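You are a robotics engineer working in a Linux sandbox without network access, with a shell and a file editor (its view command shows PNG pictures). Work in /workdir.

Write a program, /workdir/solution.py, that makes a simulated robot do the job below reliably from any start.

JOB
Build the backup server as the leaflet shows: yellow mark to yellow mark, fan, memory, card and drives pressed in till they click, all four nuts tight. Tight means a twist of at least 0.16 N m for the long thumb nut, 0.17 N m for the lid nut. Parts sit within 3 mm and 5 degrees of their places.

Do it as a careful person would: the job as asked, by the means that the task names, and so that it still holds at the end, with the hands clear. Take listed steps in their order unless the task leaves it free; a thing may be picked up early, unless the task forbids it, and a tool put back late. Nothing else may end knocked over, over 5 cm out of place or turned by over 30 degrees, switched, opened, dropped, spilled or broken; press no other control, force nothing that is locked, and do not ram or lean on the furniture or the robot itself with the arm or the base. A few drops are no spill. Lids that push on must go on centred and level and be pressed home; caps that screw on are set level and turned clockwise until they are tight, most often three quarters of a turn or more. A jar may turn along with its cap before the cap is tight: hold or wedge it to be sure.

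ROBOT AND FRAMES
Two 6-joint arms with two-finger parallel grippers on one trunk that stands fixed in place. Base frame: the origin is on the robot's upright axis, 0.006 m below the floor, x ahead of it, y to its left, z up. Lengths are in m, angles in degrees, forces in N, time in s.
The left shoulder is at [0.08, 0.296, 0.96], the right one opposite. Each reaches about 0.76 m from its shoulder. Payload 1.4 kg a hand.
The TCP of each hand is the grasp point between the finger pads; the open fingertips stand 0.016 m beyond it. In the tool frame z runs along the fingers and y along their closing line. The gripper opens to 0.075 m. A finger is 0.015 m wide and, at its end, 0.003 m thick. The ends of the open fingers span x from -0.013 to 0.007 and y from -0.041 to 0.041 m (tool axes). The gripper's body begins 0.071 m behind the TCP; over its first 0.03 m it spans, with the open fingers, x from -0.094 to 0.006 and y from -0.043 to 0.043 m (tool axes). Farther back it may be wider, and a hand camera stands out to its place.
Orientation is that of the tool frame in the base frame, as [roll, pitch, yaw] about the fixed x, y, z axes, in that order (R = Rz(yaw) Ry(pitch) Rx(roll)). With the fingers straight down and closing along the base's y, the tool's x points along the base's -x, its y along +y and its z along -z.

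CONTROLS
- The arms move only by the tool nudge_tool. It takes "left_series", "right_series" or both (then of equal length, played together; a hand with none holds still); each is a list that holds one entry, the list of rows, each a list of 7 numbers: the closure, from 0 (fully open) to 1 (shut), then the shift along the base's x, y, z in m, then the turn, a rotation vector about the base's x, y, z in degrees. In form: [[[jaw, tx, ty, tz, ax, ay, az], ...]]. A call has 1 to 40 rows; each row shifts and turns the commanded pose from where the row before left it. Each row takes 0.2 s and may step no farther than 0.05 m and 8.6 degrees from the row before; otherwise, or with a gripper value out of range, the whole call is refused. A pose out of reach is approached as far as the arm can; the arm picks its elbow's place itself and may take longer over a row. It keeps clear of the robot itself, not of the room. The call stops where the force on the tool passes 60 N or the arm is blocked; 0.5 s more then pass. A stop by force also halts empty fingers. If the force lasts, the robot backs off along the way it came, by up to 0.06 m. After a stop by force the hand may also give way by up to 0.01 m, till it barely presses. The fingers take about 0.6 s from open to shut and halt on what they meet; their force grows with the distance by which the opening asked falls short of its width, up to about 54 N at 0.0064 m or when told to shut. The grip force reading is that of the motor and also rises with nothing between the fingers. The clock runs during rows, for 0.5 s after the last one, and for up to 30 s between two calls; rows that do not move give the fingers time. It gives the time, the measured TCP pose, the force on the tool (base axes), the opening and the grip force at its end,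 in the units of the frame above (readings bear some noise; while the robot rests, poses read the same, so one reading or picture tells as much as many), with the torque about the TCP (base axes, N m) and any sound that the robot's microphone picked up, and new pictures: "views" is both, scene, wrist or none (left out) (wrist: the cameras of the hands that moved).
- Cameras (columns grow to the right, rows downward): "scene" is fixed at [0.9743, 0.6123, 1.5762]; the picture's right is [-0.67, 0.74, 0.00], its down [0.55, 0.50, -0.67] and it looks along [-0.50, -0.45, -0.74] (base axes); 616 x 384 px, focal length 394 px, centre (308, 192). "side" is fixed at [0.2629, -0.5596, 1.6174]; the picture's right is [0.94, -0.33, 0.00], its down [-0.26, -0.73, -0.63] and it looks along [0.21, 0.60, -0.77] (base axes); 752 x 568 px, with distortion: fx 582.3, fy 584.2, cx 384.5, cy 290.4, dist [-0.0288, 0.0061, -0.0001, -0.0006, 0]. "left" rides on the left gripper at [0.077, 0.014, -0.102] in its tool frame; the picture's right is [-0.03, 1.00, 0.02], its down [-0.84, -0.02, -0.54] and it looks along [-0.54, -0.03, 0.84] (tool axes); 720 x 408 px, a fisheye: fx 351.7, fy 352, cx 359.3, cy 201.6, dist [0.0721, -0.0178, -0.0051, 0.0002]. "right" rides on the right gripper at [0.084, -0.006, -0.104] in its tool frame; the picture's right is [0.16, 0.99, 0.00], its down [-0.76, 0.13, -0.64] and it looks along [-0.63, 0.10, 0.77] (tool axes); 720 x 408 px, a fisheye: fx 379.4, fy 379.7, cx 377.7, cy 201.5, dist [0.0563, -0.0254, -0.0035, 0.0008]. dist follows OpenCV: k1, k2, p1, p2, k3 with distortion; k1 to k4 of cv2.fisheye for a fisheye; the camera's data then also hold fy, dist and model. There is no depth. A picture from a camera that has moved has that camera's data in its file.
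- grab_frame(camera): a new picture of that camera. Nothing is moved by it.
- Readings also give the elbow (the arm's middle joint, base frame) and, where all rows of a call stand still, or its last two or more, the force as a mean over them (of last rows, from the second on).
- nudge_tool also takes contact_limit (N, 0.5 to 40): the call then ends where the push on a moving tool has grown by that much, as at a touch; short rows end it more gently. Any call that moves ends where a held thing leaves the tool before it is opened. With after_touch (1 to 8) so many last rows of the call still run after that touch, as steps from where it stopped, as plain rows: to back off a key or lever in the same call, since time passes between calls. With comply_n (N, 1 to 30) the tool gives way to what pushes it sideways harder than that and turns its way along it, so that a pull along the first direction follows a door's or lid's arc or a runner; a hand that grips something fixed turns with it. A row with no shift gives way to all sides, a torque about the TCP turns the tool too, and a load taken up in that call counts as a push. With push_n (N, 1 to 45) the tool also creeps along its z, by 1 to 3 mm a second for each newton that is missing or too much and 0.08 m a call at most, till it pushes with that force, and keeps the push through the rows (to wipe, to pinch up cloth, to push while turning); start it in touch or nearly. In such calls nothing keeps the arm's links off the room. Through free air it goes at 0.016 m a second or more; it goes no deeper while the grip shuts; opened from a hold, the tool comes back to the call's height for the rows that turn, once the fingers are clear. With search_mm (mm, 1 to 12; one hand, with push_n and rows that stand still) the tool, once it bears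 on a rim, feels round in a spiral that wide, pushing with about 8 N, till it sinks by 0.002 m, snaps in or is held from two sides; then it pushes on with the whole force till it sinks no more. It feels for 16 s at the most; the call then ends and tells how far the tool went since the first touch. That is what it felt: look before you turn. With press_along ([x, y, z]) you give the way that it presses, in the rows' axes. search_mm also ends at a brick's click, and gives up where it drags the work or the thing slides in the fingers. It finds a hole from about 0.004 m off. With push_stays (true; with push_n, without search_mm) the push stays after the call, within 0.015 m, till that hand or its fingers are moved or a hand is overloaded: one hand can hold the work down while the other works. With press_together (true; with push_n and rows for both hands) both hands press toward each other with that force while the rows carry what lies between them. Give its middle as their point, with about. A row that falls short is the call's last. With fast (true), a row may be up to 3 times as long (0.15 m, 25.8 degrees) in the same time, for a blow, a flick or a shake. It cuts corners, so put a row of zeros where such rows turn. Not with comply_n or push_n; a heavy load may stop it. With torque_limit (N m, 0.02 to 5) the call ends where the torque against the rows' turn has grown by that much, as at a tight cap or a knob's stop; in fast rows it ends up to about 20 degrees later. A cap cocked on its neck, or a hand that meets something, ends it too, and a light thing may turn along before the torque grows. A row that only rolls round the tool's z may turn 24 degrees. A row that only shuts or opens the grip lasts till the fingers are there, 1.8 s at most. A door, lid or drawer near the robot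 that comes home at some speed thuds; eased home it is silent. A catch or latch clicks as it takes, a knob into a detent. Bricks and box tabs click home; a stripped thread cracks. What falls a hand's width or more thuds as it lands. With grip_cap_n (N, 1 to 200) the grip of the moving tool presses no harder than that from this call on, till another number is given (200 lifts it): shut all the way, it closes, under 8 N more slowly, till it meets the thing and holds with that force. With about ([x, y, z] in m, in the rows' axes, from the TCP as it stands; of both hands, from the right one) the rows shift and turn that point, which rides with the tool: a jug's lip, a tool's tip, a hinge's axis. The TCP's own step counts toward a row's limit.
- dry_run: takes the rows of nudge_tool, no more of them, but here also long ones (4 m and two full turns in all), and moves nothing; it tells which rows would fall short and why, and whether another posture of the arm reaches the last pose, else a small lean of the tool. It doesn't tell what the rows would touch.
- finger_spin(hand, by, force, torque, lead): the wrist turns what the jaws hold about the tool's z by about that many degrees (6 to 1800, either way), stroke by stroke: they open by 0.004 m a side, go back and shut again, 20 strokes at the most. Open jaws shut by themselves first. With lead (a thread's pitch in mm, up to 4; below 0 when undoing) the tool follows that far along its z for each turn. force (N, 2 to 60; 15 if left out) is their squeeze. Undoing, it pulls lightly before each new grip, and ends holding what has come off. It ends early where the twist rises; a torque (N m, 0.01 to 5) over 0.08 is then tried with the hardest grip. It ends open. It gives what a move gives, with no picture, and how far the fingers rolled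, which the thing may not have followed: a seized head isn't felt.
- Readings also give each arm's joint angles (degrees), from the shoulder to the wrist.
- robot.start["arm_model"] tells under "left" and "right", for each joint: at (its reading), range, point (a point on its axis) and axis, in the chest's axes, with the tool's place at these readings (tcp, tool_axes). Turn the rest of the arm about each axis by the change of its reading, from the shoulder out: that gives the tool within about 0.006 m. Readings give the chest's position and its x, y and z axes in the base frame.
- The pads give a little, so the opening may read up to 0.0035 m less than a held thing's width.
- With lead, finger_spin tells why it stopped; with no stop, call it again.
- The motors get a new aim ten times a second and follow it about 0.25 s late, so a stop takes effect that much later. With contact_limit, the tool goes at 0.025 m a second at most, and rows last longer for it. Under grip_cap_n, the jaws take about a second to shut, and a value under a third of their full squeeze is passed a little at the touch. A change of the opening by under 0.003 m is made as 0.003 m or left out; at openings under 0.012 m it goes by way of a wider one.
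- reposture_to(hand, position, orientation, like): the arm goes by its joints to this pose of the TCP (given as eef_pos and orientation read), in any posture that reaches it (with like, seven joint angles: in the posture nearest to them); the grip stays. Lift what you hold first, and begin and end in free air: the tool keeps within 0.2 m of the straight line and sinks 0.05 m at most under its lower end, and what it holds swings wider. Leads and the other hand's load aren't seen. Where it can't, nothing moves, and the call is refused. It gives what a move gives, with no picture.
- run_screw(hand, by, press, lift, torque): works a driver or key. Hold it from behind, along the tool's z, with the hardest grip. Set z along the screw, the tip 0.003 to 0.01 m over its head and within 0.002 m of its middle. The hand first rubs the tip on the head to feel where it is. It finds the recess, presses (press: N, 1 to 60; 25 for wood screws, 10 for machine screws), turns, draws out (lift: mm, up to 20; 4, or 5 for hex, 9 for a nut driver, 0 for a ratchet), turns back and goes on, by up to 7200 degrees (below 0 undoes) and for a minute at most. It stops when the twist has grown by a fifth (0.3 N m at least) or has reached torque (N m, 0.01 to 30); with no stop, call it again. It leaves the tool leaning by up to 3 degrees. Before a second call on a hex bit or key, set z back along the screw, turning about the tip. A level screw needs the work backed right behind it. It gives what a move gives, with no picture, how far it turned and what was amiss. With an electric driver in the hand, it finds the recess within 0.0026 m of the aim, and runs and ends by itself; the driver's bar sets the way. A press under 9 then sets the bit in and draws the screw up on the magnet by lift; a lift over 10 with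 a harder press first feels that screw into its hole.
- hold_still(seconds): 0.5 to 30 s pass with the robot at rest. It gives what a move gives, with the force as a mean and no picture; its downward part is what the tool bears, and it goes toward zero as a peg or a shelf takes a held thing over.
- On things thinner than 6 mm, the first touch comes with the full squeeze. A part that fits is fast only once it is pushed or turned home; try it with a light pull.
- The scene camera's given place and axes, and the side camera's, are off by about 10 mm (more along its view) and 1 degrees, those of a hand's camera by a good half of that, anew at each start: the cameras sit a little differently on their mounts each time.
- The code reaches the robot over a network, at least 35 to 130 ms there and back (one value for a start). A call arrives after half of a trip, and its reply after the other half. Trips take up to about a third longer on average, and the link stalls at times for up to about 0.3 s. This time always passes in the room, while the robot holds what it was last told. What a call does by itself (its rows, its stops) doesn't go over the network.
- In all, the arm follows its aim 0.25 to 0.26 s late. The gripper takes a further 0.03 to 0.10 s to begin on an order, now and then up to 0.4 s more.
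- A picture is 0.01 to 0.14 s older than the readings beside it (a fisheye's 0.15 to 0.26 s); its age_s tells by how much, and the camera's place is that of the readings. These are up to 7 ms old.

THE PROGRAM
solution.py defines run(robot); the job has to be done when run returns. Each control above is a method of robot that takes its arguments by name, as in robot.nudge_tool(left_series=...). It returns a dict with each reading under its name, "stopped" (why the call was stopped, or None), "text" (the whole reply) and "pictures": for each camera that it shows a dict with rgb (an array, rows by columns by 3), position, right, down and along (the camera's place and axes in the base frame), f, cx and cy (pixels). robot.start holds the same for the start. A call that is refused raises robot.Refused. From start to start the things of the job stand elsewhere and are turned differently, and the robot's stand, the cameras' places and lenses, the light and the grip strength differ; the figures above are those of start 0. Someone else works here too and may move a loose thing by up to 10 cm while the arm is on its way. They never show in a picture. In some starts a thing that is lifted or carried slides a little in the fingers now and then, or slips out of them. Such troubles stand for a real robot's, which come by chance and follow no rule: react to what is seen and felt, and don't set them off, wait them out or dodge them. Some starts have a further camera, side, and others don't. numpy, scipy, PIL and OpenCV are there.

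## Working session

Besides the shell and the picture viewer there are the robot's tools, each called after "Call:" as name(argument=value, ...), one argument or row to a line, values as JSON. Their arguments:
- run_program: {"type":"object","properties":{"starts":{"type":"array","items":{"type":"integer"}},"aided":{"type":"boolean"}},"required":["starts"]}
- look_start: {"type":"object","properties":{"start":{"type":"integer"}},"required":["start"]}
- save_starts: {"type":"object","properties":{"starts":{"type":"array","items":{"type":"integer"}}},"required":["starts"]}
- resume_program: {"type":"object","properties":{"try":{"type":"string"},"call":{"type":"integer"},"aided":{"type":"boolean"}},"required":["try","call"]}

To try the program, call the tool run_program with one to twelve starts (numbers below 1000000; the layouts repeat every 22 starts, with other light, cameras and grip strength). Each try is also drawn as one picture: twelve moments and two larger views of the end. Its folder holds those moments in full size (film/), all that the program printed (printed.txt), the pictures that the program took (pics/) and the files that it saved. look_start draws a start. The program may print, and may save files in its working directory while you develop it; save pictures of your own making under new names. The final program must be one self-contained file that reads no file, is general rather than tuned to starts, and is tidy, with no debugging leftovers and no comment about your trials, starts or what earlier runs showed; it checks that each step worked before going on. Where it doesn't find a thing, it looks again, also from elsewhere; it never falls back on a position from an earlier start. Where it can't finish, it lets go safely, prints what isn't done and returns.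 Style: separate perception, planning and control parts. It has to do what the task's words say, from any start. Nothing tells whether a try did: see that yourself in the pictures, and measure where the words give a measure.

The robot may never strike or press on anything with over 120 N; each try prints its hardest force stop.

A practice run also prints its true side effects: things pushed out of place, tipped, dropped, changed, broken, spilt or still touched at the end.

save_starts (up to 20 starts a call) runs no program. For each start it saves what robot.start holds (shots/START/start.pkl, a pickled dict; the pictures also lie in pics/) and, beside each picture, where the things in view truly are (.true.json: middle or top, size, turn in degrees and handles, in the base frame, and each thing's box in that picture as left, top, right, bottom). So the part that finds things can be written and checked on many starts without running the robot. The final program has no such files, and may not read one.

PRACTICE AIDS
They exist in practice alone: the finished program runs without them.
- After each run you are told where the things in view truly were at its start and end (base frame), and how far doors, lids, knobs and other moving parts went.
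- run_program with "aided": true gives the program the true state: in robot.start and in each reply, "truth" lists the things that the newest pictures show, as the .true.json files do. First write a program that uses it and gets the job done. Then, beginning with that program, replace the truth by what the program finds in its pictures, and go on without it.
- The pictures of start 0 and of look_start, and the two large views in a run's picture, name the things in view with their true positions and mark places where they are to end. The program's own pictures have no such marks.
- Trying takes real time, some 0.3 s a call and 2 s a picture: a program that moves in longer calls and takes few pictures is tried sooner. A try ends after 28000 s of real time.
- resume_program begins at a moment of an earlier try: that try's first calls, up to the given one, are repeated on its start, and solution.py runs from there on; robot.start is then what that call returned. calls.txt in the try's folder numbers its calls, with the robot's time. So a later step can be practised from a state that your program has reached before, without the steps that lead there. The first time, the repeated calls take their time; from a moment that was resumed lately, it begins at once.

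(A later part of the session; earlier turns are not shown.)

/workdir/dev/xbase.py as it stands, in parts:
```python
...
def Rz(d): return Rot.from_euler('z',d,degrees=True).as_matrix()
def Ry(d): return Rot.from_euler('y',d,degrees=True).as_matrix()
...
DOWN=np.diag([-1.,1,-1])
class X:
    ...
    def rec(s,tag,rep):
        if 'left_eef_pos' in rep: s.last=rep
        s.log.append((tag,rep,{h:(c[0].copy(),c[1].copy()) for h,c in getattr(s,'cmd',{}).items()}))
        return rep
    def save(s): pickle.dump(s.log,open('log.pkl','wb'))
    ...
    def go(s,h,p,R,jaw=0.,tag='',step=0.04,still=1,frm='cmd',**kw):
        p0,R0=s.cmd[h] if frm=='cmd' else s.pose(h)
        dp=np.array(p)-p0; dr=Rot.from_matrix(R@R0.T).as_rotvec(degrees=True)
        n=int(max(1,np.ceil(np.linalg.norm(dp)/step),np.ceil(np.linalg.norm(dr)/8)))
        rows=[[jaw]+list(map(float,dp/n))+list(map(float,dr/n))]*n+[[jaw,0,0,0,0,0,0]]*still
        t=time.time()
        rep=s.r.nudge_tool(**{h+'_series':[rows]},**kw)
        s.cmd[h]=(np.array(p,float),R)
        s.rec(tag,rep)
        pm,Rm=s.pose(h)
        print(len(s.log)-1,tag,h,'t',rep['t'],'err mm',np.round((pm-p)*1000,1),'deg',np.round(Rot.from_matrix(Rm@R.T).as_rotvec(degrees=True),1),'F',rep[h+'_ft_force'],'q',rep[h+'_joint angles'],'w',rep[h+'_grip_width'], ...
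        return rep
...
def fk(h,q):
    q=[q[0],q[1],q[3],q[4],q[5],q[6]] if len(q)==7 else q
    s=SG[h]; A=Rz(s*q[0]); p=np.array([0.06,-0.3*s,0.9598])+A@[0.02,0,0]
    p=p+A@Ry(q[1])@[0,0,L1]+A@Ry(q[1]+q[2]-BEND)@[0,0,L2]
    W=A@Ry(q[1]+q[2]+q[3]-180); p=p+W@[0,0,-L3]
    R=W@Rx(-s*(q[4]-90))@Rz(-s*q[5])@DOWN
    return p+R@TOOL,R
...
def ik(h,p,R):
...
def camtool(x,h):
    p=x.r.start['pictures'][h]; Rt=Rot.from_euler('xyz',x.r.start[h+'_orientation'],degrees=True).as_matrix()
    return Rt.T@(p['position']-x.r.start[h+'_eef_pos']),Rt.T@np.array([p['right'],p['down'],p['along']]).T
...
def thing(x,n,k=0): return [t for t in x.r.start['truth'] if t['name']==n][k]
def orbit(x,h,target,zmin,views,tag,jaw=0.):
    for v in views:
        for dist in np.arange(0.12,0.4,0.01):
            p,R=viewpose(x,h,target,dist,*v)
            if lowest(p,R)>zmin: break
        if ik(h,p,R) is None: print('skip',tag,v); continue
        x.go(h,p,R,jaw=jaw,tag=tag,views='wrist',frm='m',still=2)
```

```bash
cd /workdir; ls -lt --time-style=full-iso runs/*/log.pkl runs/*/solution.py; sed -n 19,30p /tmp/top.txt; cut -c1-150 runs/*_start12/printed.txt | head -40
```

```text
-rw-r--r-- 1 agent agent 72931543 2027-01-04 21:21:24.185542686 +0000 runs/004_start12/log.pkl
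-rw-r--r-- 1 agent agent 72930952 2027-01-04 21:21:21.141542558 +0000 runs/004_start34/log.pkl
-rw-r--r-- 1 agent agent 72933470 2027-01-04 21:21:18.469542445 +0000 runs/004_start56/log.pkl
-rw-r--r-- 1 agent agent     6125 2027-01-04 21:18:22.076699449 +0000 runs/004_start56/solution.py
-rw-r--r-- 1 agent agent     6125 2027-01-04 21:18:21.881697320 +0000 runs/004_start12/solution.py
-rw-r--r-- 1 agent agent     6125 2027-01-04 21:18:20.984337018 +0000 runs/004_start34/solution.py
-rw-r--r-- 1 agent agent 11613991 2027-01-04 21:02:32.489494953 +0000 runs/003_start0/log.pkl
-rw-r--r-- 1 agent agent     3070 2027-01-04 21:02:08.958523591 +0000 runs/003_start0/solution.py
  PID USER      PR  NI    VIRT    RES    SHR S  %CPU  %MEM     TIME+ COMMAND
    1 root      10 -10   64704  12720   9960 S   0.0   0.3   0:06.37 process_a+
    2 root      20   0       0      0      0 S   0.0   0.0   0:00.00 kthreadd
    3 root      20   0       0      0      0 S   0.0   0.0   0:00.00 pool_work+
    4 root       0 -20       0      0      0 I   0.0   0.0   0:00.00 kworker/R+
    5 root       0 -20       0      0      0 I   0.0   0.0   0:00.00 kworker/R+
  PID USER      PR  NI    VIRT    RES    SHR S  %CPU  %MEM     TIME+ COMMAND
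    1 root      10 -10   69116  16052   9960 S   0.0   0.4   0:06.46 process_a+
    2 root      20   0       0      0      0 S   0.0   0.0   0:00.00 kthreadd
    3 root      20   0       0      0      0 S   0.0   0.0   0:00.00 pool_work+
    4 root       0 -20       0      0      0 I   0.0   0.0   0:00.00 kworker/R+
    5 root       0 -20       0      0      0 I   0.0   0.0   0:00.00 kworker/R+
1  right t 1.6 err mm [-1.3 -0.3 -1.5] deg [-0.1  0.3  0.4] F [-4.0, 5.6, -2.9] q [-44.2, 10.5, 0.0, 100.3, 69.4, 90.3, -14.6] w 0.0749 None real 1.0
2 frame left t 3.6 err mm [-1.2  0.1 -0.7] deg [0.2 0.2 0.2] F [2.2, 0.2, 0.2] q [15.5, -17.8, 0.0, 146.4, 21.8, 87.5, -4.5] w 0.0749 None real 2.2
3 frame left t 5.2 err mm [ 1.1 -1.6  0.6] deg [-0.6 -0.4 -0.4] F [-2.6, 0.9, 0.4] q [18.1, 15.3, 0.0, 108.2, 45.9, 89.0, -3.1] w 0.0749 None real 1.8
4 frame left t 7.1 err mm [-1.5  1.8  1.3] deg [-0.1  0.3  0.4] F [-0.7, 2.3, 0.1] q [49.7, 17.3, 0.0, 106.3, 60.0, 122.7, 34.3] w 0.0749 None real 1.
5 frame left t 9.5 err mm [ 0.9 -1.9 -2.7] deg [ 0.8  0.2 -0.2] F [1.7, -2.6, 0.2] q [46.1, 5.6, 0.0, 122.7, 42.8, 116.9, 76.3] w 0.0749 None real 2.2
6 frame left t 11.7 err mm [-0.3  0.3  1.1] deg [-0.3 -0.4  0.2] F [-2.0, 0.6, -0.4] q [20.4, 11.3, 0.0, 113.9, 44.2, 89.9, 89.7] w 0.0749 None real 2
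7 frame left t 13.5 err mm [ 1.   0.3 -0.3] deg [0.3 0.  0.2] F [1.3, -1.2, 1.1] q [0.3, 9.6, 0.0, 124.7, 34.2, 64.7, 88.6] w 0.0749 None real 1.9
8 frame left t 17.4 err mm [-1.9 -1.5  1.1] deg [ 0.1  0.2 -0. ] F [-2.4, -1.9, -1.1] q [-16.5, 22.4, 0.0, 100.0, 66.3, 57.9, -43.9] w 0.0749 None rea
9 frame left t 19.8 err mm [ 0.7  2.9 -0.2] deg [-0.2  0.5  0.6] F [-2.1, -1.0, -0.4] q [-6.0, 13.0, 0.0, 112.8, 46.0, 63.2, -77.8] w 0.0749 None real
10 frame left t 22.0 err mm [1.2 1.  2. ] deg [-0.1 -0.4 -0.2] F [-1.1, 1.6, 0.2] q [21.7, 18.6, 0.0, 105.1, 45.9, 90.1, -89.3] w 0.0749 None real 2.5
11 frame left t 23.8 err mm [-0.2  0.  -2.1] deg [ 0.3 -0.  -0.2] F [1.6, -0.1, 0.3] q [41.5, 16.6, 0.0, 117.3, 34.6, 115.8, -88.7] w 0.0749 None real
12 frame left t 25.7 err mm [0.8 0.2 0.9] deg [ 0.4 -0.4 -0.3] F [1.6, -0.7, 0.1] q [25.1, 1.5, 0.0, 125.8, 42.4, 90.7, -88.9] w 0.0749 None real 1.9
13 frame left t 29.1 err mm [-0.2 -1.2 -0.6] deg [ 0.  -0.  -0.5] F [1.0, -1.3, -0.1] q [20.5, 0.1, 0.0, 128.0, 41.9, 89.3, -3.5] w 0.0749 None real 2
14 frame left t 30.3 err mm [58.7 10.2 -1.8] deg [-5.6 13.7 -3.5] F [2.8, -0.3, 0.6] q [35.8, -18.7, 0.0, 143.1, 38.6, 102.7, 13.0] w 0.0749 None real
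15 frame left t 33.7 err mm [-2.7 -0.2 -1.9] deg [ 0.9  0.  -0.4] F [-2.3, 0.4, 0.2] q [22.8, -4.4, 0.0, 133.3, 41.5, 90.6, 88.7] w 0.0749 None real 3
16 frame left t 39.2 err mm [-0.3 -1.1  2.5] deg [ 0.2 -0.2  0.9] F [-2.6, 0.5, -0.3] q [20.3, 36.9, 0.0, 77.5, 55.6, 90.5, -88.0] w 0.0749 None real 
17 frame left t 42.6 err mm [ 0.7 -0.3 -5.1] deg [ 0.1  0.3 -0.5] F [2.9, -0.9, -0.5] q [17.1, 35.7, 0.0, 81.5, 53.1, 89.6, -2.4] w 0.0749 None real 2
18 frame left t 44.4 err mm [0.3 0.6 1.1] deg [-0.1  0.4 -0. ] F [0.7, -2.0, -0.6] q [39.6, 5.7, 0.0, 124.5, 28.6, 118.7, 20.4] w 0.0749 None real 2.0
19 frame left t 47.8 err mm [-1.  -0.1  2.8] deg [ 0.9 -0.4  0.1] F [-2.5, 0.8, 0.6] q [18.7, 29.9, 0.0, 89.6, 50.4, 90.9, 89.5] w 0.0749 None real 2.
20  left t 50.5 err mm [ 2.7  0.4 -4.4] deg [-0.1  0.4  0.8] F [0.1, 0.2, -0.2] q [20.1, 31.0, 0.0, 88.0, 56.6, 91.6, 20.8] w 0.0749 None real 1.6
21 framec left t 52.1 err mm [-1.5  2.3  5.2] deg [ 0.3 -0.5 -0.1] F [-2.5, 1.2, 0.8] q [20.2, 42.0, 0.0, 82.4, 55.1, 90.4, 5.1] w 0.0749 None real 1.
22 framec left t 54.9 err mm [ 0.5 -2.7 -4.6] deg [ 0.6  0.5 -0.1] F [8.3, -2.7, -1.3] q [26.8, 40.0, 0.0, 88.6, 52.1, 90.3, -58.3] w 0.0749 None real
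23 framec left t 59.5 err mm [-0.8 -0.9  0.7] deg [ 0.6  0.3 -0.7] F [2.6, -1.6, -0.6] q [15.2, 37.2, 0.0, 91.9, 51.3, 90.5, 69.5] w 0.0749 None real 
24 framec left t 62.4 err mm [3.4 1.8 3.4] deg [-0.4 -0.3  0.5] F [-1.0, 0.5, 0.7] q [19.8, 43.2, 0.0, 80.9, 55.5, 89.8, 5.3] w 0.0749 None real 2.2
25 framec left t 64.0 err mm [-2.1 -0.  -2.7] deg [ 0.1  0.6 -0.1] F [3.4, -0.8, -0.8] q [22.6, 26.8, 0.0, 108.6, 45.1, 89.8, 7.5] w 0.0749 None real 
26 framec left t 67.0 err mm [-0.8 -1.4  1.2] deg [ 0.3  0.2 -0.6] F [2.3, -1.3, -0.6] q [16.1, 19.7, 0.0, 118.0, 42.5, 90.2, 75.5] w 0.0749 None real
27  left t 69.4 err mm [ 1.5  1.3 -2. ] deg [-0.3  0.3  0.9] F [6.3, -0.9, 0.5] q [22.0, 10.4, 0.0, 107.5, 53.1, 93.5, 22.7] w 0.0749 None real 1.2
28 lid left t 71.6 err mm [-0.6  0.6  5.1] deg [ 0.5 -0.5 -0.4] F [0.2, 0.1, 0.9] q [-20.9, -3.6, 0.0, 133.3, 19.7, 88.1, -3.9] w 0.0749 None real 1.7
29 lid left t 73.8 err mm [-1.2 -0.4 -2. ] deg [-0.6 -0.1  0.1] F [-4.1, 1.3, -1.1] q [5.6, 28.2, 0.0, 92.9, 57.9, 122.6, 26.5] w 0.0749 None real 1.8
30 lid left t 77.3 err mm [ 1.7 -1.6 -2.8] deg [ 0.   1.  -0.6] F [4.0, 1.5, 0.1] q [-17.7, 17.3, 0.0, 107.6, 41.1, 89.9, 88.7] w 0.0749 None real 2.8
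31 lid left t 80.7 err mm [-0.  -0.3  0.8] deg [-0.3  0.2  0.3] F [-1.6, -3.4, -0.5] q [-46.8, 31.7, 0.0, 87.0, 65.2, 57.0, -34.6] w 0.0749 None real 
32 lid left t 84.1 err mm [-0.7  0.6 -0.6] deg [-0.5  1.1  0.6] F [2.5, 1.4, 1.2] q [-15.5, 23.4, 0.0, 98.8, 44.0, 90.4, -87.9] w 0.0749 None real 2.6
33 lid left t 87.5 err mm [0.1 0.2 2.3] deg [ 1.   0.4 -0.9] F [-2.8, -1.2, 0.3] q [-17.5, 42.7, 0.0, 81.8, 45.5, 90.9, -1.5] w 0.0749 None real 3.0
34 lid left t 89.6 err mm [-0.1 -1.  -2.6] deg [-0.2  0.2 -0.1] F [3.3, 1.0, -0.8] q [-21.3, 20.9, 0.0, 122.4, 7.0, 87.7, 26.3] w 0.0749 None real 1.9
35 lid left t 93.0 err mm [0.7 2.  2.1] deg [-0.6 -0.5  0.8] F [-3.4, 0.0, 0.2] q [-12.7, 39.6, 0.0, 87.8, 42.3, 90.2, -54.8] w 0.0749 None real 2.7
36  left t 95.0 err mm [ 2.3  0.3 -3.6] deg [-0.1  0.6 -0.9] F [3.3, 0.4, 0.4] q [-16.5, 19.1, 0.0, 96.8, 64.6, 90.1, -17.3] w 0.0749 None real 1.3
37 lidnut left t 97.4 err mm [-2.4  0.7  5. ] deg [ 0.1 -0.1  0.4] F [-0.6, -0.2, 1.2] q [-39.3, 28.8, 0.0, 108.8, 42.3, 90.0, -92.4] w 0.0749 None re
38 lidnut left t 99.8 err mm [ 0.5 -2.6 -4.2] deg [-0.7  0.1 -0.5] F [2.4, 1.1, -0.8] q [-41.3, 26.8, 0.0, 114.1, 29.7, 90.3, -45.4] w 0.0749 None rea
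39 lidnut left t 102.3 err mm [ 0.5 -0.   0.5] deg [0.1 0.2 0.3] F [2.4, 1.4, -0.8] q [-47.4, 21.5, 0.0, 124.0, 14.6, 90.0, -0.6] w 0.0749 None real 2
40 lidnut left t 104.7 err mm [-0.9  1.2  1.9] deg [0.5 0.3 0.1] F [-1.8, -2.3, 0.8] q [-53.2, 24.4, 0.0, 116.6, 29.0, 89.3, 43.4] w 0.0749 None real 
```

```bash
cd /workdir; df -h . | tail -1; cat > dev/lg.py <<'E'
import pickle,numpy as np,cv2
def load(p): return pickle.load(open(f'/workdir/runs/{p}/log.pkl','rb'))
def pics(L,tags):
    return [(i,h,r['pictures'][h],r) for i,(t,r,c) in enumerate(L) if t in tags for h in r['pictures'] if h in('left','right')]
def mont(ims,cols,out='/workdir/v/a.png',s=1,g=0.75,labels=None):
    ims=[cv2.resize(i,None,fx=s,fy=s,interpolation=cv2.INTER_CUBIC if s>1 else cv2.INTER_AREA) for i in ims]
    ims=[(255*(i/255.)**g).astype(np.uint8) for i in ims]
    if labels:
        for i,l in zip(ims,labels): cv2.putText(i,str(l),(3,14),0,0.5,(255,255,0),1)
    h=max(i.shape[0] for i in ims); w=max(i.shape[1] for i in ims); rows=(len(ims)+cols-1)//cols
    o=np.zeros((rows*h,cols*w,3),np.uint8)
    for k,i in enumerate(ims): o[k//cols*h:k//cols*h+i.shape[0],k%cols*w:k%cols*w+i.shape[1]]=i
    cv2.imwrite(out,o[...,::-1])
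E
cd dev; python3 - <<'E'
from lg import *
ims=[];lb=[]
for s in(12,34,56):
    L=load(f'004_start{s}')
    P=pics(L,['leaf']); ims+= [P[2][2]['rgb'][::-1,::-1].copy()]
    P=pics(L,['framec']); ims+= [P[4][2]['rgb']]
mont(ims,2,s=1.3,g=0.7)
E
```

```text
/dev/vda        252G  1.8G   80G   3% /
```

View /workdir/v/a.png

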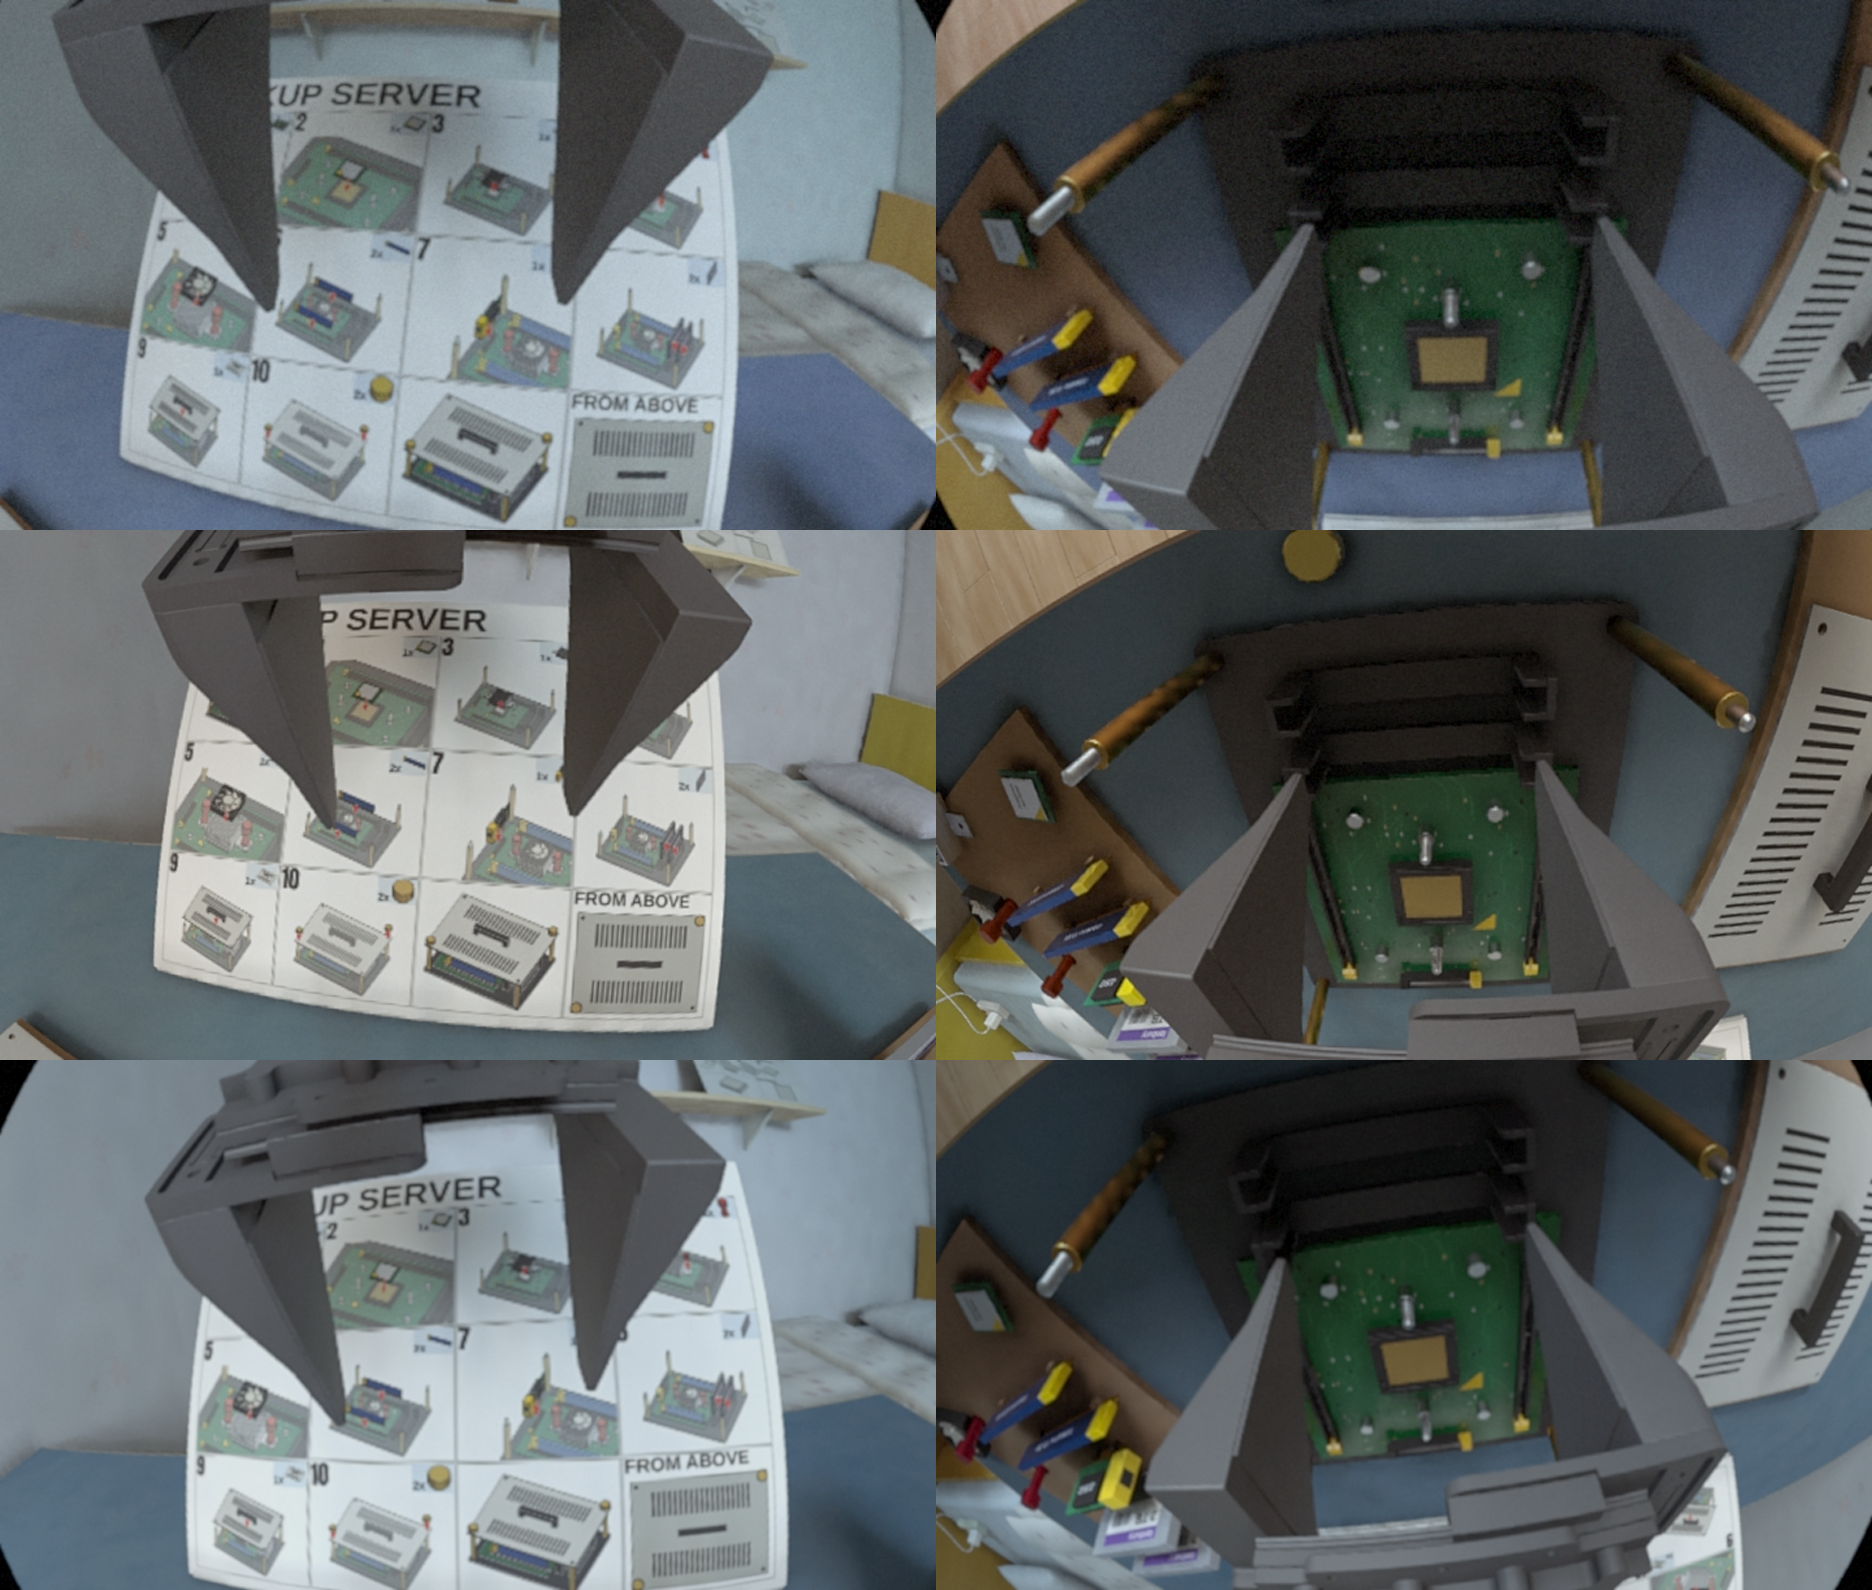

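```bash
cd /workdir
sed -i "s/        print(len(s.log)-1,tag/        say(len(s.log)-1,tag/; s/print('skip'/say('skip'/" dev/xbase.py; cat >> dev/xbase.py <<'E'
def say(*a):
    with open('say.txt','a') as f: print(*a,file=f)
E
cat dev/xbase.py > solution.py; cat >> solution.py <<'E'
def run(robot):
    x=X(robot); h='right'
    f=thing(x,'server frame'); z0=f['foot_top_z'][0]; c=np.array(f['centre'][:2]+[z0]); F=Rz(f['yaw']); sc=f['size'][0]/0.26
    try:
        if abs(f['yaw']+92)<1:
            posts=[c+F@(sc*np.array([a*0.121,b*0.089,0.085])) for a in(1,-1) for b in(1,-1)]
            p=min(posts,key=lambda p:np.hypot(p[0]-.06,p[1]+.3)); R=Rz(20)@Ry(-20)@DOWN
            x.go(h,p+[0,0,0.07],R,views='wrist')
            x.go(h,p,R,views='both'); x.go(h,p,R,jaw=1,still=3,views='both')
            for k in range(1,5):
                r=x.go(h,p+[-0.025*k,0.01*k,0],R,jaw=1,step=0.005,views='both'); say(r['text']); say(r['truth'][0])
            x.go(h,p+[-0.1,0.04,0],R,jaw=0,still=3); x.go(h,p+[-0.1,0.04,0.08],R,jaw=0,views='both')
        elif abs(f['yaw']+67)<1:
            p=np.array([0.45,-0.2,0.88]); R=Ry(-5)@DOWN
            x.go(h,p,R,tag='0')
            for ax in range(3):
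                for sg in(1,-1):
                    for k in range(10):
                        p=p+np.eye(3)[ax]*sg*0.0005; x.go(h,p,R,tag=f'step{ax}{sg}',still=0)
            for sg in(1,-1):
                for k in range(10):
                    R=Rz(sg*.25)@R; x.go(h,p,R,tag=f'yaw{sg}',still=0)
            for k in range(2): x.rec('hold',robot.hold_still(seconds=3)); x.go(h,p,R,tag='held',still=0)
        else:
            rng=np.random.default_rng(0); R=Ry(-5)@DOWN; p0=np.array([0.42,-0.2,0.90])
            for k in range(20):
                p=p0+rng.uniform(-0.02,0.02,3); x.go(h,p,R,tag='rand',step=0.01,still=k%2*4)
                q=ik(h,p,R); rows=[]; pp,RR=p,R
                for i,a in enumerate(list(np.linspace(1,0,12))):
                    p1,R1=fk(h,q+(-1)**i*a*np.array([.8,.8,.8,1.5,1.5,1.5]))
                    rows.append([0]+list(map(float,p1-pp))+list(map(float,Rot.from_matrix(R1@RR.T).as_rotvec(degrees=True)))); pp,RR=p1,R1
                x.rec('dith',robot.nudge_tool(right_series=[rows])); x.go(h,p,R,tag='dithered',still=0)
    finally: x.save()
E
```

```text
(no output)
```

Call:
run_program(
  starts=[0,1,12],
  aided=true,
)

```text
start 0: the program ran to its end; ended at 74 s after 85 calls; force stops 0; side effects: none; picture: runs/005_start0/film.png
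truly, at the start (base frame, m): server frame middle [0.534, 0.158, 0.797], turned -67.0 degrees; processor middle [0.404, -0.091, 0.763], turned -8.0 degrees; heat sink middle [0.432, -0.204, 0.765], turned -83.0 degrees; server lid middle [0.501, 0.441, 0.768], turned -170.0 degrees; long thumb nut middle [0.526, -0.197, 0.773], turned -53.0 degrees; long thumb nut middle [0.575, -0.182, 0.761], turned 48.0 degrees; processor fan middle [0.513, -0.304, 0.753], turned -70.0 degrees; memory module middle [0.474, -0.111, 0.768], turned -74.0 degrees; memory module middle [0.51, -0.101, 0.768], turned -74.0 degrees; network card middle [0.546, -0.09, 0.779], turned -164.0 degrees; backup drive middle [0.584, -0.08, 0.786], turned 16.0 degrees; backup drive middle [0.621, -0.069, 0.786], turned 16.0 degrees; lid nut middle [0.32, 0.5, 0.762], turned 78.0 degrees; lid nut middle [0.393, 0.066, 0.754], turned -33.0 degrees; lid board middle [0.482, 0.43, 0.75], turned -81.0 degrees; server parts board middle [0.52, -0.132, 0.759], turned -74.0 degrees
truly, at the end (base frame, m): server frame middle [0.534, 0.158, 0.797], turned -67.0 degrees; processor middle [0.404, -0.091, 0.763], turned -8.0 degrees; heat sink middle [0.432, -0.204, 0.765], turned -83.0 degrees; server lid middle [0.501, 0.441, 0.768], turned -170.0 degrees; long thumb nut middle [0.526, -0.197, 0.773], turned -53.0 degrees; long thumb nut middle [0.575, -0.182, 0.761], turned 48.0 degrees; processor fan middle [0.513, -0.304, 0.753], turned -70.0 degrees; memory module middle [0.474, -0.111, 0.768], turned -74.0 degrees; memory module middle [0.51, -0.101, 0.768], turned -74.0 degrees; network card middle [0.546, -0.09, 0.779], turned -164.0 degrees; backup drive middle [0.584, -0.08, 0.786], turned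 16.0 degrees; backup drive middle [0.621, -0.069, 0.786], turned 16.0 degrees; lid nut middle [0.32, 0.5, 0.762], turned 78.0 degrees; lid nut middle [0.393, 0.066, 0.754], turned -33.0 degrees; server parts board middle [0.52, -0.132, 0.759], turned -74.0 degrees; lid board middle [0.482, 0.43, 0.75], turned -81.0 degrees

start 1: the program ran to its end; ended at 18 s after 9 calls; force stops 0; side effects: none; picture: runs/005_start1/film.png
truly, at the start (base frame, m): server frame middle [0.588, -0.006, 0.797], turned -92.0 degrees; processor middle [0.389, -0.2, 0.762], turned 1.0 degrees; heat sink middle [0.347, -0.371, 0.764], turned 48.0 degrees; server lid middle [0.602, 0.328, 0.767], turned 7.0 degrees; long thumb nut middle [0.436, -0.343, 0.76], turned 90.0 degrees; long thumb nut middle [0.502, -0.36, 0.772], turned 170.0 degrees; processor fan middle [0.557, -0.444, 0.751], turned -6.0 degrees; memory module middle [0.447, -0.251, 0.768], turned -92.0 degrees; memory module middle [0.486, -0.252, 0.768], turned -92.0 degrees; network card middle [0.525, -0.253, 0.779], turned 178.0 degrees; backup drive middle [0.566, -0.255, 0.786], turned -2.0 degrees; backup drive middle [0.607, -0.257, 0.786], turned -2.0 degrees; lid nut middle [0.444, 0.083, 0.752], turned 144.0 degrees; lid nut middle [0.407, 0.41, 0.752], turned 84.0 degrees; server parts board middle [0.486, -0.286, 0.758], turned -92.0 degrees; lid board middle [0.552, 0.277, 0.748], turned -91.0 degrees
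truly, at the end (base frame, m): server frame middle [0.531, 0.002, 0.797], turned -110.0 degrees; processor middle [0.389, -0.2, 0.762], turned 1.0 degrees; heat sink middle [0.347, -0.371, 0.764], turned 48.0 degrees; server lid middle [0.602, 0.328, 0.767], turned 7.0 degrees; long thumb nut middle [0.436, -0.343, 0.76], turned 90.0 degrees; long thumb nut middle [0.502, -0.36, 0.772], turned 170.0 degrees; processor fan middle [0.557, -0.444, 0.751], turned -6.0 degrees; memory module middle [0.447, -0.251, 0.768], turned -92.0 degrees; memory module middle [0.486, -0.252, 0.768], turned -92.0 degrees; network card middle [0.525, -0.253, 0.779], turned 178.0 degrees; backup drive middle [0.566, -0.255, 0.786], turned -2.0 degrees; backup drive middle [0.607, -0.257, 0.786], turned -2.0 degrees; lid nut middle [0.444, 0.083, 0.752], turned 144.0 degrees; lid nut middle [0.407, 0.41, 0.752], turned 84.0 degrees; server parts board middle [0.486, -0.286, 0.758], turned -92.0 degrees; lid board middle [0.552, 0.277, 0.748], turned -91.0 degrees

start 12: the program ran to its end; ended at 114 s after 60 calls; force stops 0; side effects: none; picture: runs/005_start12/film.png
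truly, at the start (base frame, m): server frame middle [0.427, 0.16, 0.792], turned 169.0 degrees; processor middle [0.317, -0.071, 0.755], turned 160.0 degrees; heat sink middle [0.302, -0.233, 0.757], turned 69.0 degrees; server lid middle [0.482, 0.429, 0.76], turned 164.0 degrees; long thumb nut middle [0.404, -0.216, 0.766], turned -107.0 degrees; long thumb nut middle [0.479, -0.204, 0.766], turned -121.0 degrees; processor fan middle [0.406, -0.255, 0.752], turned 156.0 degrees; memory module middle [0.389, -0.108, 0.761], turned -80.0 degrees; memory module middle [0.429, -0.102, 0.761], turned -80.0 degrees; network card middle [0.469, -0.094, 0.772], turned -170.0 degrees; backup drive middle [0.511, -0.088, 0.78], turned 10.0 degrees; backup drive middle [0.553, -0.08, 0.78], turned 10.0 degrees; lid nut middle [0.305, 0.558, 0.747], turned 71.0 degrees; lid nut middle [0.264, 0.159, 0.745], turned 80.0 degrees; lid board middle [0.459, 0.436, 0.741], turned -106.0 degrees; server parts board middle [0.436, -0.136, 0.75], turned -80.0 degrees
truly, at the end (base frame, m): server frame middle [0.427, 0.16, 0.792], turned 169.0 degrees; processor middle [0.317, -0.071, 0.755], turned 160.0 degrees; heat sink middle [0.302, -0.233, 0.757], turned 69.0 degrees; server lid middle [0.482, 0.429, 0.76], turned 164.0 degrees; long thumb nut middle [0.404, -0.216, 0.766], turned -107.0 degrees; long thumb nut middle [0.479, -0.204, 0.766], turned -121.0 degrees; processor fan middle [0.406, -0.255, 0.752], turned 156.0 degrees; memory module middle [0.389, -0.108, 0.761], turned -80.0 degrees; memory module middle [0.429, -0.102, 0.761], turned -80.0 degrees; network card middle [0.469, -0.094, 0.772], turned -170.0 degrees; backup drive middle [0.511, -0.088, 0.78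], turned 10.0 degrees; backup drive middle [0.553, -0.08, 0.78], turned 10.0 degrees; lid nut middle [0.305, 0.558, 0.747], turned 71.0 degrees; lid nut middle [0.264, 0.159, 0.745], turned 80.0 degrees; server parts board middle [0.436, -0.136, 0.75], turned -80.0 degrees; lid board middle [0.459, 0.436, 0.741], turned -106.0 degrees
```

```bash
cd /workdir; grep -E "err mm|server frame|sound" runs/005_start1/say.txt | cut -c1-220; cat > /tmp/t.py <<'E'
import sys; sys.path.insert(0,'/workdir/dev')
from xbase import *; from lg import *
np.set_printoptions(precision=2,suppress=True,linewidth=200,formatter={'float':lambda v:'%5.2f'%v})
for run,n in(('005_start0',64),('005_start12',30)):
    L=load(run); h='right'
    for t,r,c in L[1:n]:
        if t=='dith': continue
        Rm=Rot.from_euler('xyz',r[h+'_orientation'],degrees=True).as_matrix(); pm=np.array(r[h+'_eef_pos'])
        print(t,r['t'],np.round((pm-c[h][0])*1000,1).tolist(),ik(h,pm,Rm)-ik(h,*c[h]))
E
python3 /tmp/t.py
```

```text
1  right t 3.2 err mm [-1.7 -2.1  0.1] deg [0.2 0.4 0. ] F [-8.6, -3.5, -1.7] q [22.1, 37.6, 0.0, 73.3, 49.4, 90.5, 2.1] w 0.075 None real 2.7
2  right t 4.5 err mm [1.8 0.4 3.2] deg [0.3 0.  0. ] F [1.0, -0.5, 0.9] q [22.3, 42.0, 0.0, 81.8, 36.2, 90.5, 2.2] w 0.075 None real 1.7
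3  right t 6.5 err mm [ 0.7 -0.9  0.2] deg [-0.3 -0.1 -0.1] F [0.2, -0.4, 1.3] q [22.4, 42.0, 0.0, 82.5, 35.6, 91.1, 2.2] w 0.0093 None real 2.7
4  right t 8.6 err mm [ 9.6 -3.5 -0.1] deg [ 0.2 -1.4 -1.5] F [4.4, -0.6, 0.1] q [24.2, 38.4, 0.0, 89.0, 31.3, 92.3, 5.2] w 0.0093 None real 3.9
{'name': 'server frame', 'centre': [0.579, -0.004, 0.797], 'size': [0.252, 0.19, 0.107], 'yaw': -95.0, 'tilt': 0, 'foot_top_z': [0.744, 0.851]}
5  right t 10.6 err mm [ 9.5 -0.7 -0.4] deg [ 0.4 -1.7 -1.3] F [3.8, -0.6, 0.2] q [27.1, 34.8, 0.0, 95.1, 28.7, 93.3, 7.7] w 0.0093 None real 4.0
{'name': 'server frame', 'centre': [0.564, -0.001, 0.797], 'size': [0.252, 0.19, 0.107], 'yaw': -101.0, 'tilt': 0, 'foot_top_z': [0.744, 0.851]}
6  right t 12.7 err mm [11.6 -1.8 -0.4] deg [ 0.4 -2.1 -1.6] F [4.1, -0.4, -0.7] q [29.8, 31.4, 0.0, 100.7, 26.3, 94.5, 10.5] w 0.0093 None real 4.3
{'name': 'server frame', 'centre': [0.549, 0.0, 0.797], 'size': [0.252, 0.19, 0.107], 'yaw': -106.0, 'tilt': 0, 'foot_top_z': [0.744, 0.851]}
7  right t 14.7 err mm [12.3 -1.2 -0.1] deg [ 0.4 -2.3 -2. ] F [4.2, 0.1, 0.4] q [32.9, 28.5, 0.0, 105.3, 24.7, 96.0, 13.8] w 0.0093 None real 4.5
{'name': 'server frame', 'centre': [0.531, 0.002, 0.797], 'size': [0.252, 0.19, 0.107], 'yaw': -110.0, 'tilt': 0, 'foot_top_z': [0.744, 0.851]}
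8  right t 16.6 err mm [-0.7  0.7 -1.6] deg [-0.2  0.  -0.4] F [0.0, 0.1, -0.5] q [33.8, 28.3, 0.0, 105.5, 26.8, 95.0, 13.3] w 0.0747 None real 1.3
9  right t 17.8 err mm [-1.4 -0.4 -3.8] deg [-0.5  0.3 -0.2] F [-0.6, -0.6, -0.7] q [33.7, 22.0, 0.0, 95.6, 43.4, 94.9, 13.0] w 0.0747 None real 2.2
0 2.3 [-1.6, -0.5, 1.7] [-0.10 -0.32  0.15  0.32 -0.26 -0.20]
step01 3.1 [-0.6, -0.6, 1.7] [-0.13 -0.29  0.09  0.16 -0.21 -0.23]
step01 3.9 [-0.6, -0.7, 1.2] [-0.16 -0.18  0.02  0.20 -0.23 -0.15]
step01 4.6 [-0.5, -0.3, 1.2] [-0.09 -0.23  0.10  0.08 -0.21 -0.19]
step01 5.4 [-0.5, -0.2, 1.4] [-0.11 -0.36  0.26 -0.07 -0.28 -0.12]
step01 6.2 [0.4, -0.2, 1.2] [-0.14 -0.14 -0.05  0.03 -0.28 -0.14]
step01 7.0 [-0.1, -0.2, 1.3] [-0.13 -0.26  0.12 -0.03 -0.28 -0.13]
step01 7.8 [0.4, 0.1, 1.1] [-0.10 -0.12 -0.06  0.02 -0.28 -0.10]
step01 8.6 [-0.1, 0.1, 1.2] [-0.09 -0.24  0.11 -0.04 -0.28 -0.09]
step01 9.3 [0.8, 0.2, 1.0] [-0.10 -0.02 -0.21  0.06 -0.28 -0.10]
step01 10.1 [0.3, 0.2, 1.0] [-0.09 -0.13 -0.02 -0.02 -0.28 -0.09]
step0-1 10.9 [0.8, 0.2, 1.0] [-0.10 -0.02 -0.21  0.06 -0.28 -0.10]
step0-1 11.7 [1.4, 0.1, 1.1] [-0.13  0.11 -0.45  0.17 -0.28 -0.13]
step0-1 12.4 [1.9, 0.1, 1.1] [-0.15  0.23 -0.64  0.24 -0.28 -0.15]
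step0-1 13.2 [2.2, 0.5, 1.0] [-0.11  0.33 -0.78  0.28 -0.28 -0.11]
step0-1 14.0 [0.6, 0.1, -0.4] [-0.11  0.42 -0.57  0.39 -0.27 -0.10]
step0-1 14.8 [1.1, 0.1, -0.4] [-0.12  0.53 -0.76  0.47 -0.27 -0.12]
step0-1 15.6 [-0.2, -0.2, -2.1] [-0.10  0.52 -0.31  0.26 -0.22 -0.09]
step0-1 16.3 [0.3, -0.2, -2.1] [-0.12  0.63 -0.50  0.33 -0.22 -0.11]
step0-1 17.1 [0.3, -0.2, -2.0] [-0.13  0.73 -0.67  0.50 -0.25 -0.12]
step0-1 17.9 [0.3, -0.4, -2.0] [-0.15  0.71 -0.65  0.49 -0.25 -0.14]
step11 18.7 [0.4, -0.8, -2.0] [-0.21  0.72 -0.65  0.49 -0.25 -0.20]
step11 19.5 [0.4, -1.3, -2.0] [-0.27  0.69 -0.61  0.47 -0.26 -0.26]
step11 20.2 [-0.1, -1.0, -2.0] [-0.22  0.59 -0.44  0.41 -0.25 -0.21]
step11 21.0 [0.0, -1.5, -2.0] [-0.29  0.58 -0.43  0.41 -0.26 -0.27]
step11 21.8 [-0.3, -1.2, -2.0] [-0.24  0.53 -0.35  0.37 -0.26 -0.23]
step11 22.6 [-0.3, -1.8, -1.9] [-0.32  0.49 -0.31  0.37 -0.26 -0.30]
step11 23.4 [-0.7, -0.4, -1.7] [-0.12  0.47 -0.32  0.40 -0.26 -0.20]
step11 24.2 [-0.7, -0.9, -1.7] [-0.18  0.44 -0.27  0.38 -0.26 -0.27]
step11 24.9 [-0.8, -0.8, -1.8] [-0.20  0.41 -0.19  0.31 -0.36 -0.29]
step11 25.7 [-0.8, -1.3, -1.8] [-0.27  0.38 -0.14  0.29 -0.37 -0.35]
step1-1 26.5 [-0.8, -0.8, -1.8] [-0.20  0.41 -0.19  0.31 -0.36 -0.29]
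step1-1 27.3 [-0.7, -0.5, -1.8] [-0.17  0.45 -0.26  0.34 -0.36 -0.25]
step1-1 28.1 [-0.7, 0.0, -1.8] [-0.11  0.47 -0.30  0.36 -0.35 -0.10]
step1-1 28.9 [-0.6, 0.3, -1.7] [-0.06  0.41 -0.23  0.25 -0.32 -0.05]
step1-1 29.6 [-0.8, 0.1, -1.9] [-0.09  0.46 -0.25  0.33 -0.34 -0.08]
step1-1 30.4 [-0.8, 0.6, -1.9] [-0.03  0.49 -0.30  0.35 -0.33  0.08]
step1-1 31.2 [-0.7, 0.8, -1.9] [-0.01  0.52 -0.35  0.37 -0.33  0.10]
step1-1 32.0 [-0.7, 1.3, -1.9] [ 0.05  0.55 -0.40  0.39 -0.32  0.16]
step1-1 32.8 [-0.4, 1.6, -1.9] [ 0.12  0.66 -0.58  0.49 -0.22  0.23]
step1-1 33.5 [-0.4, 2.1, -1.9] [ 0.18  0.69 -0.62  0.50 -0.21  0.29]
step21 34.3 [-0.4, 2.1, -2.4] [ 0.18  0.71 -0.55  0.40 -0.21  0.29]
step21 35.1 [-0.5, 2.1, -2.8] [ 0.19  0.70 -0.45  0.31 -0.21  0.30]
step21 35.9 [-0.5, 2.1, -3.3] [ 0.19  0.73 -0.37  0.21 -0.21  0.30]
step21 36.7 [-0.5, 2.1, -3.5] [ 0.19  0.74 -0.34  0.17 -0.22  0.20]
step21 37.5 [-0.6, 1.2, -3.6] [ 0.07  0.66 -0.20  0.10 -0.22  0.18]
step21 38.2 [-0.6, 1.2, -4.1] [ 0.07  0.69 -0.12 -0.01 -0.22  0.18]
step21 39.0 [-1.3, 1.1, -3.7] [ 0.07  0.60 -0.06  0.12 -0.25  0.19]
step21 39.8 [-1.3, 1.1, -4.3] [ 0.07  0.63  0.04 -0.00 -0.25  0.19]
step21 40.6 [-0.8, 1.1, -3.9] [ 0.07  0.62 -0.06 -0.00 -0.22  0.18]
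step21 41.5 [-0.8, 1.1, -4.4] [ 0.07  0.64  0.02 -0.10 -0.22  0.18]
step2-1 42.3 [-0.8, 1.1, -3.9] [ 0.07  0.62 -0.06 -0.00 -0.22  0.18]
step2-1 43.1 [-0.8, 1.1, -3.4] [ 0.07  0.60 -0.14  0.10 -0.22  0.18]
step2-1 43.9 [-0.7, 1.0, -2.9] [ 0.05  0.60 -0.25  0.21 -0.22  0.16]
step2-1 44.7 [-0.5, 1.0, -2.5] [ 0.05  0.63 -0.39  0.32 -0.23  0.16]
step2-1 45.5 [-0.5, 0.9, -2.0] [ 0.03  0.60 -0.46  0.42 -0.23  0.14]
step2-1 46.2 [-0.2, 1.1, -1.8] [ 0.02  0.55 -0.43  0.32 -0.30  0.13]
step2-1 47.0 [-0.2, 1.1, -1.3] [ 0.02  0.52 -0.51  0.43 -0.30  0.13]
step2-1 47.8 [-0.2, 1.1, -0.8] [ 0.02  0.50 -0.59  0.53 -0.30  0.13]
step2-1 48.7 [0.2, 2.2, -0.2] [ 0.18  0.43 -0.63  0.45 -0.25  0.18]
step2-1 49.5 [-0.4, 1.3, -0.7] [ 0.06  0.36 -0.39  0.37 -0.27  0.17]
yaw1 50.3 [-0.4, 1.3, -0.7] [ 0.05  0.36 -0.38  0.38 -0.25  0.40]
yaw1 51.0 [0.0, 0.5, -0.7] [ 0.02  0.45 -0.54  0.48 -0.07  0.22]
rand 5.2 [-3.5, 0.0, -0.2] [-0.03 -0.41  0.74 -0.00 -0.40 -0.22]
dithered 9.0 [-1.7, 0.3, -0.0] [ 0.15 -0.02  0.07  0.29  0.14  0.15]
rand 11.4 [-0.3, 0.8, -2.0] [ 0.06  0.53 -0.25  0.21 -0.14  0.07]
dithered 15.2 [-1.6, 0.8, -0.3] [ 0.24 -0.03  0.13  0.15  0.14  0.15]
rand 16.4 [-2.2, 1.3, 0.4] [ 0.36 -0.14  0.15  0.27  0.26  0.27]
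dithered 20.2 [0.1, 0.6, 0.2] [ 0.16  0.21 -0.36  0.29  0.16 -0.04]
rand 22.2 [-1.5, 0.5, 1.9] [ 0.17 -0.05 -0.33  0.72  0.11 -0.02]
dithered 26.1 [-0.4, 0.4, 0.6] [ 0.07  0.11 -0.29  0.37 -0.08 -0.33]
rand 27.7 [-1.5, 0.9, -4.4] [ 0.27  0.62  0.12  0.03  0.26  0.09]
dithered 31.5 [-1.0, 1.1, 0.2] [ 0.19  0.33 -0.52  0.69 -0.01 -0.10]
rand 33.9 [-1.1, -0.2, -0.4] [-0.04  0.32 -0.34  0.58 -0.20 -0.32]
dithered 37.7 [-1.3, 0.5, -0.2] [ 0.14 -0.03  0.10  0.15  0.05  0.14]
rand 38.9 [0.2, 1.9, 2.8] [ 0.30 -0.09 -0.53  0.55  0.16  0.40]
dithered 42.8 [-1.5, 0.7, -1.7] [ 0.14  0.31 -0.01  0.21 -0.02  0.15]
rand 44.8 [-1.0, -0.3, -1.8] [-0.01  0.34 -0.04  0.20 -0.06 -0.20]
dithered 48.6 [-1.2, 0.8, 1.3] [ 0.08 -0.01 -0.26  0.53 -0.17  0.09]
rand 49.8 [-1.1, 0.7, 1.6] [ 0.11 -0.16 -0.11  0.38 -0.01  0.21]
dithered 53.6 [-1.0, 0.5, 1.0] [ 0.13  0.09 -0.34  0.56  0.01 -0.17]
rand 55.6 [-2.2, -0.5, 2.0] [-0.03 -0.21 -0.09  0.68 -0.11 -0.12]
```

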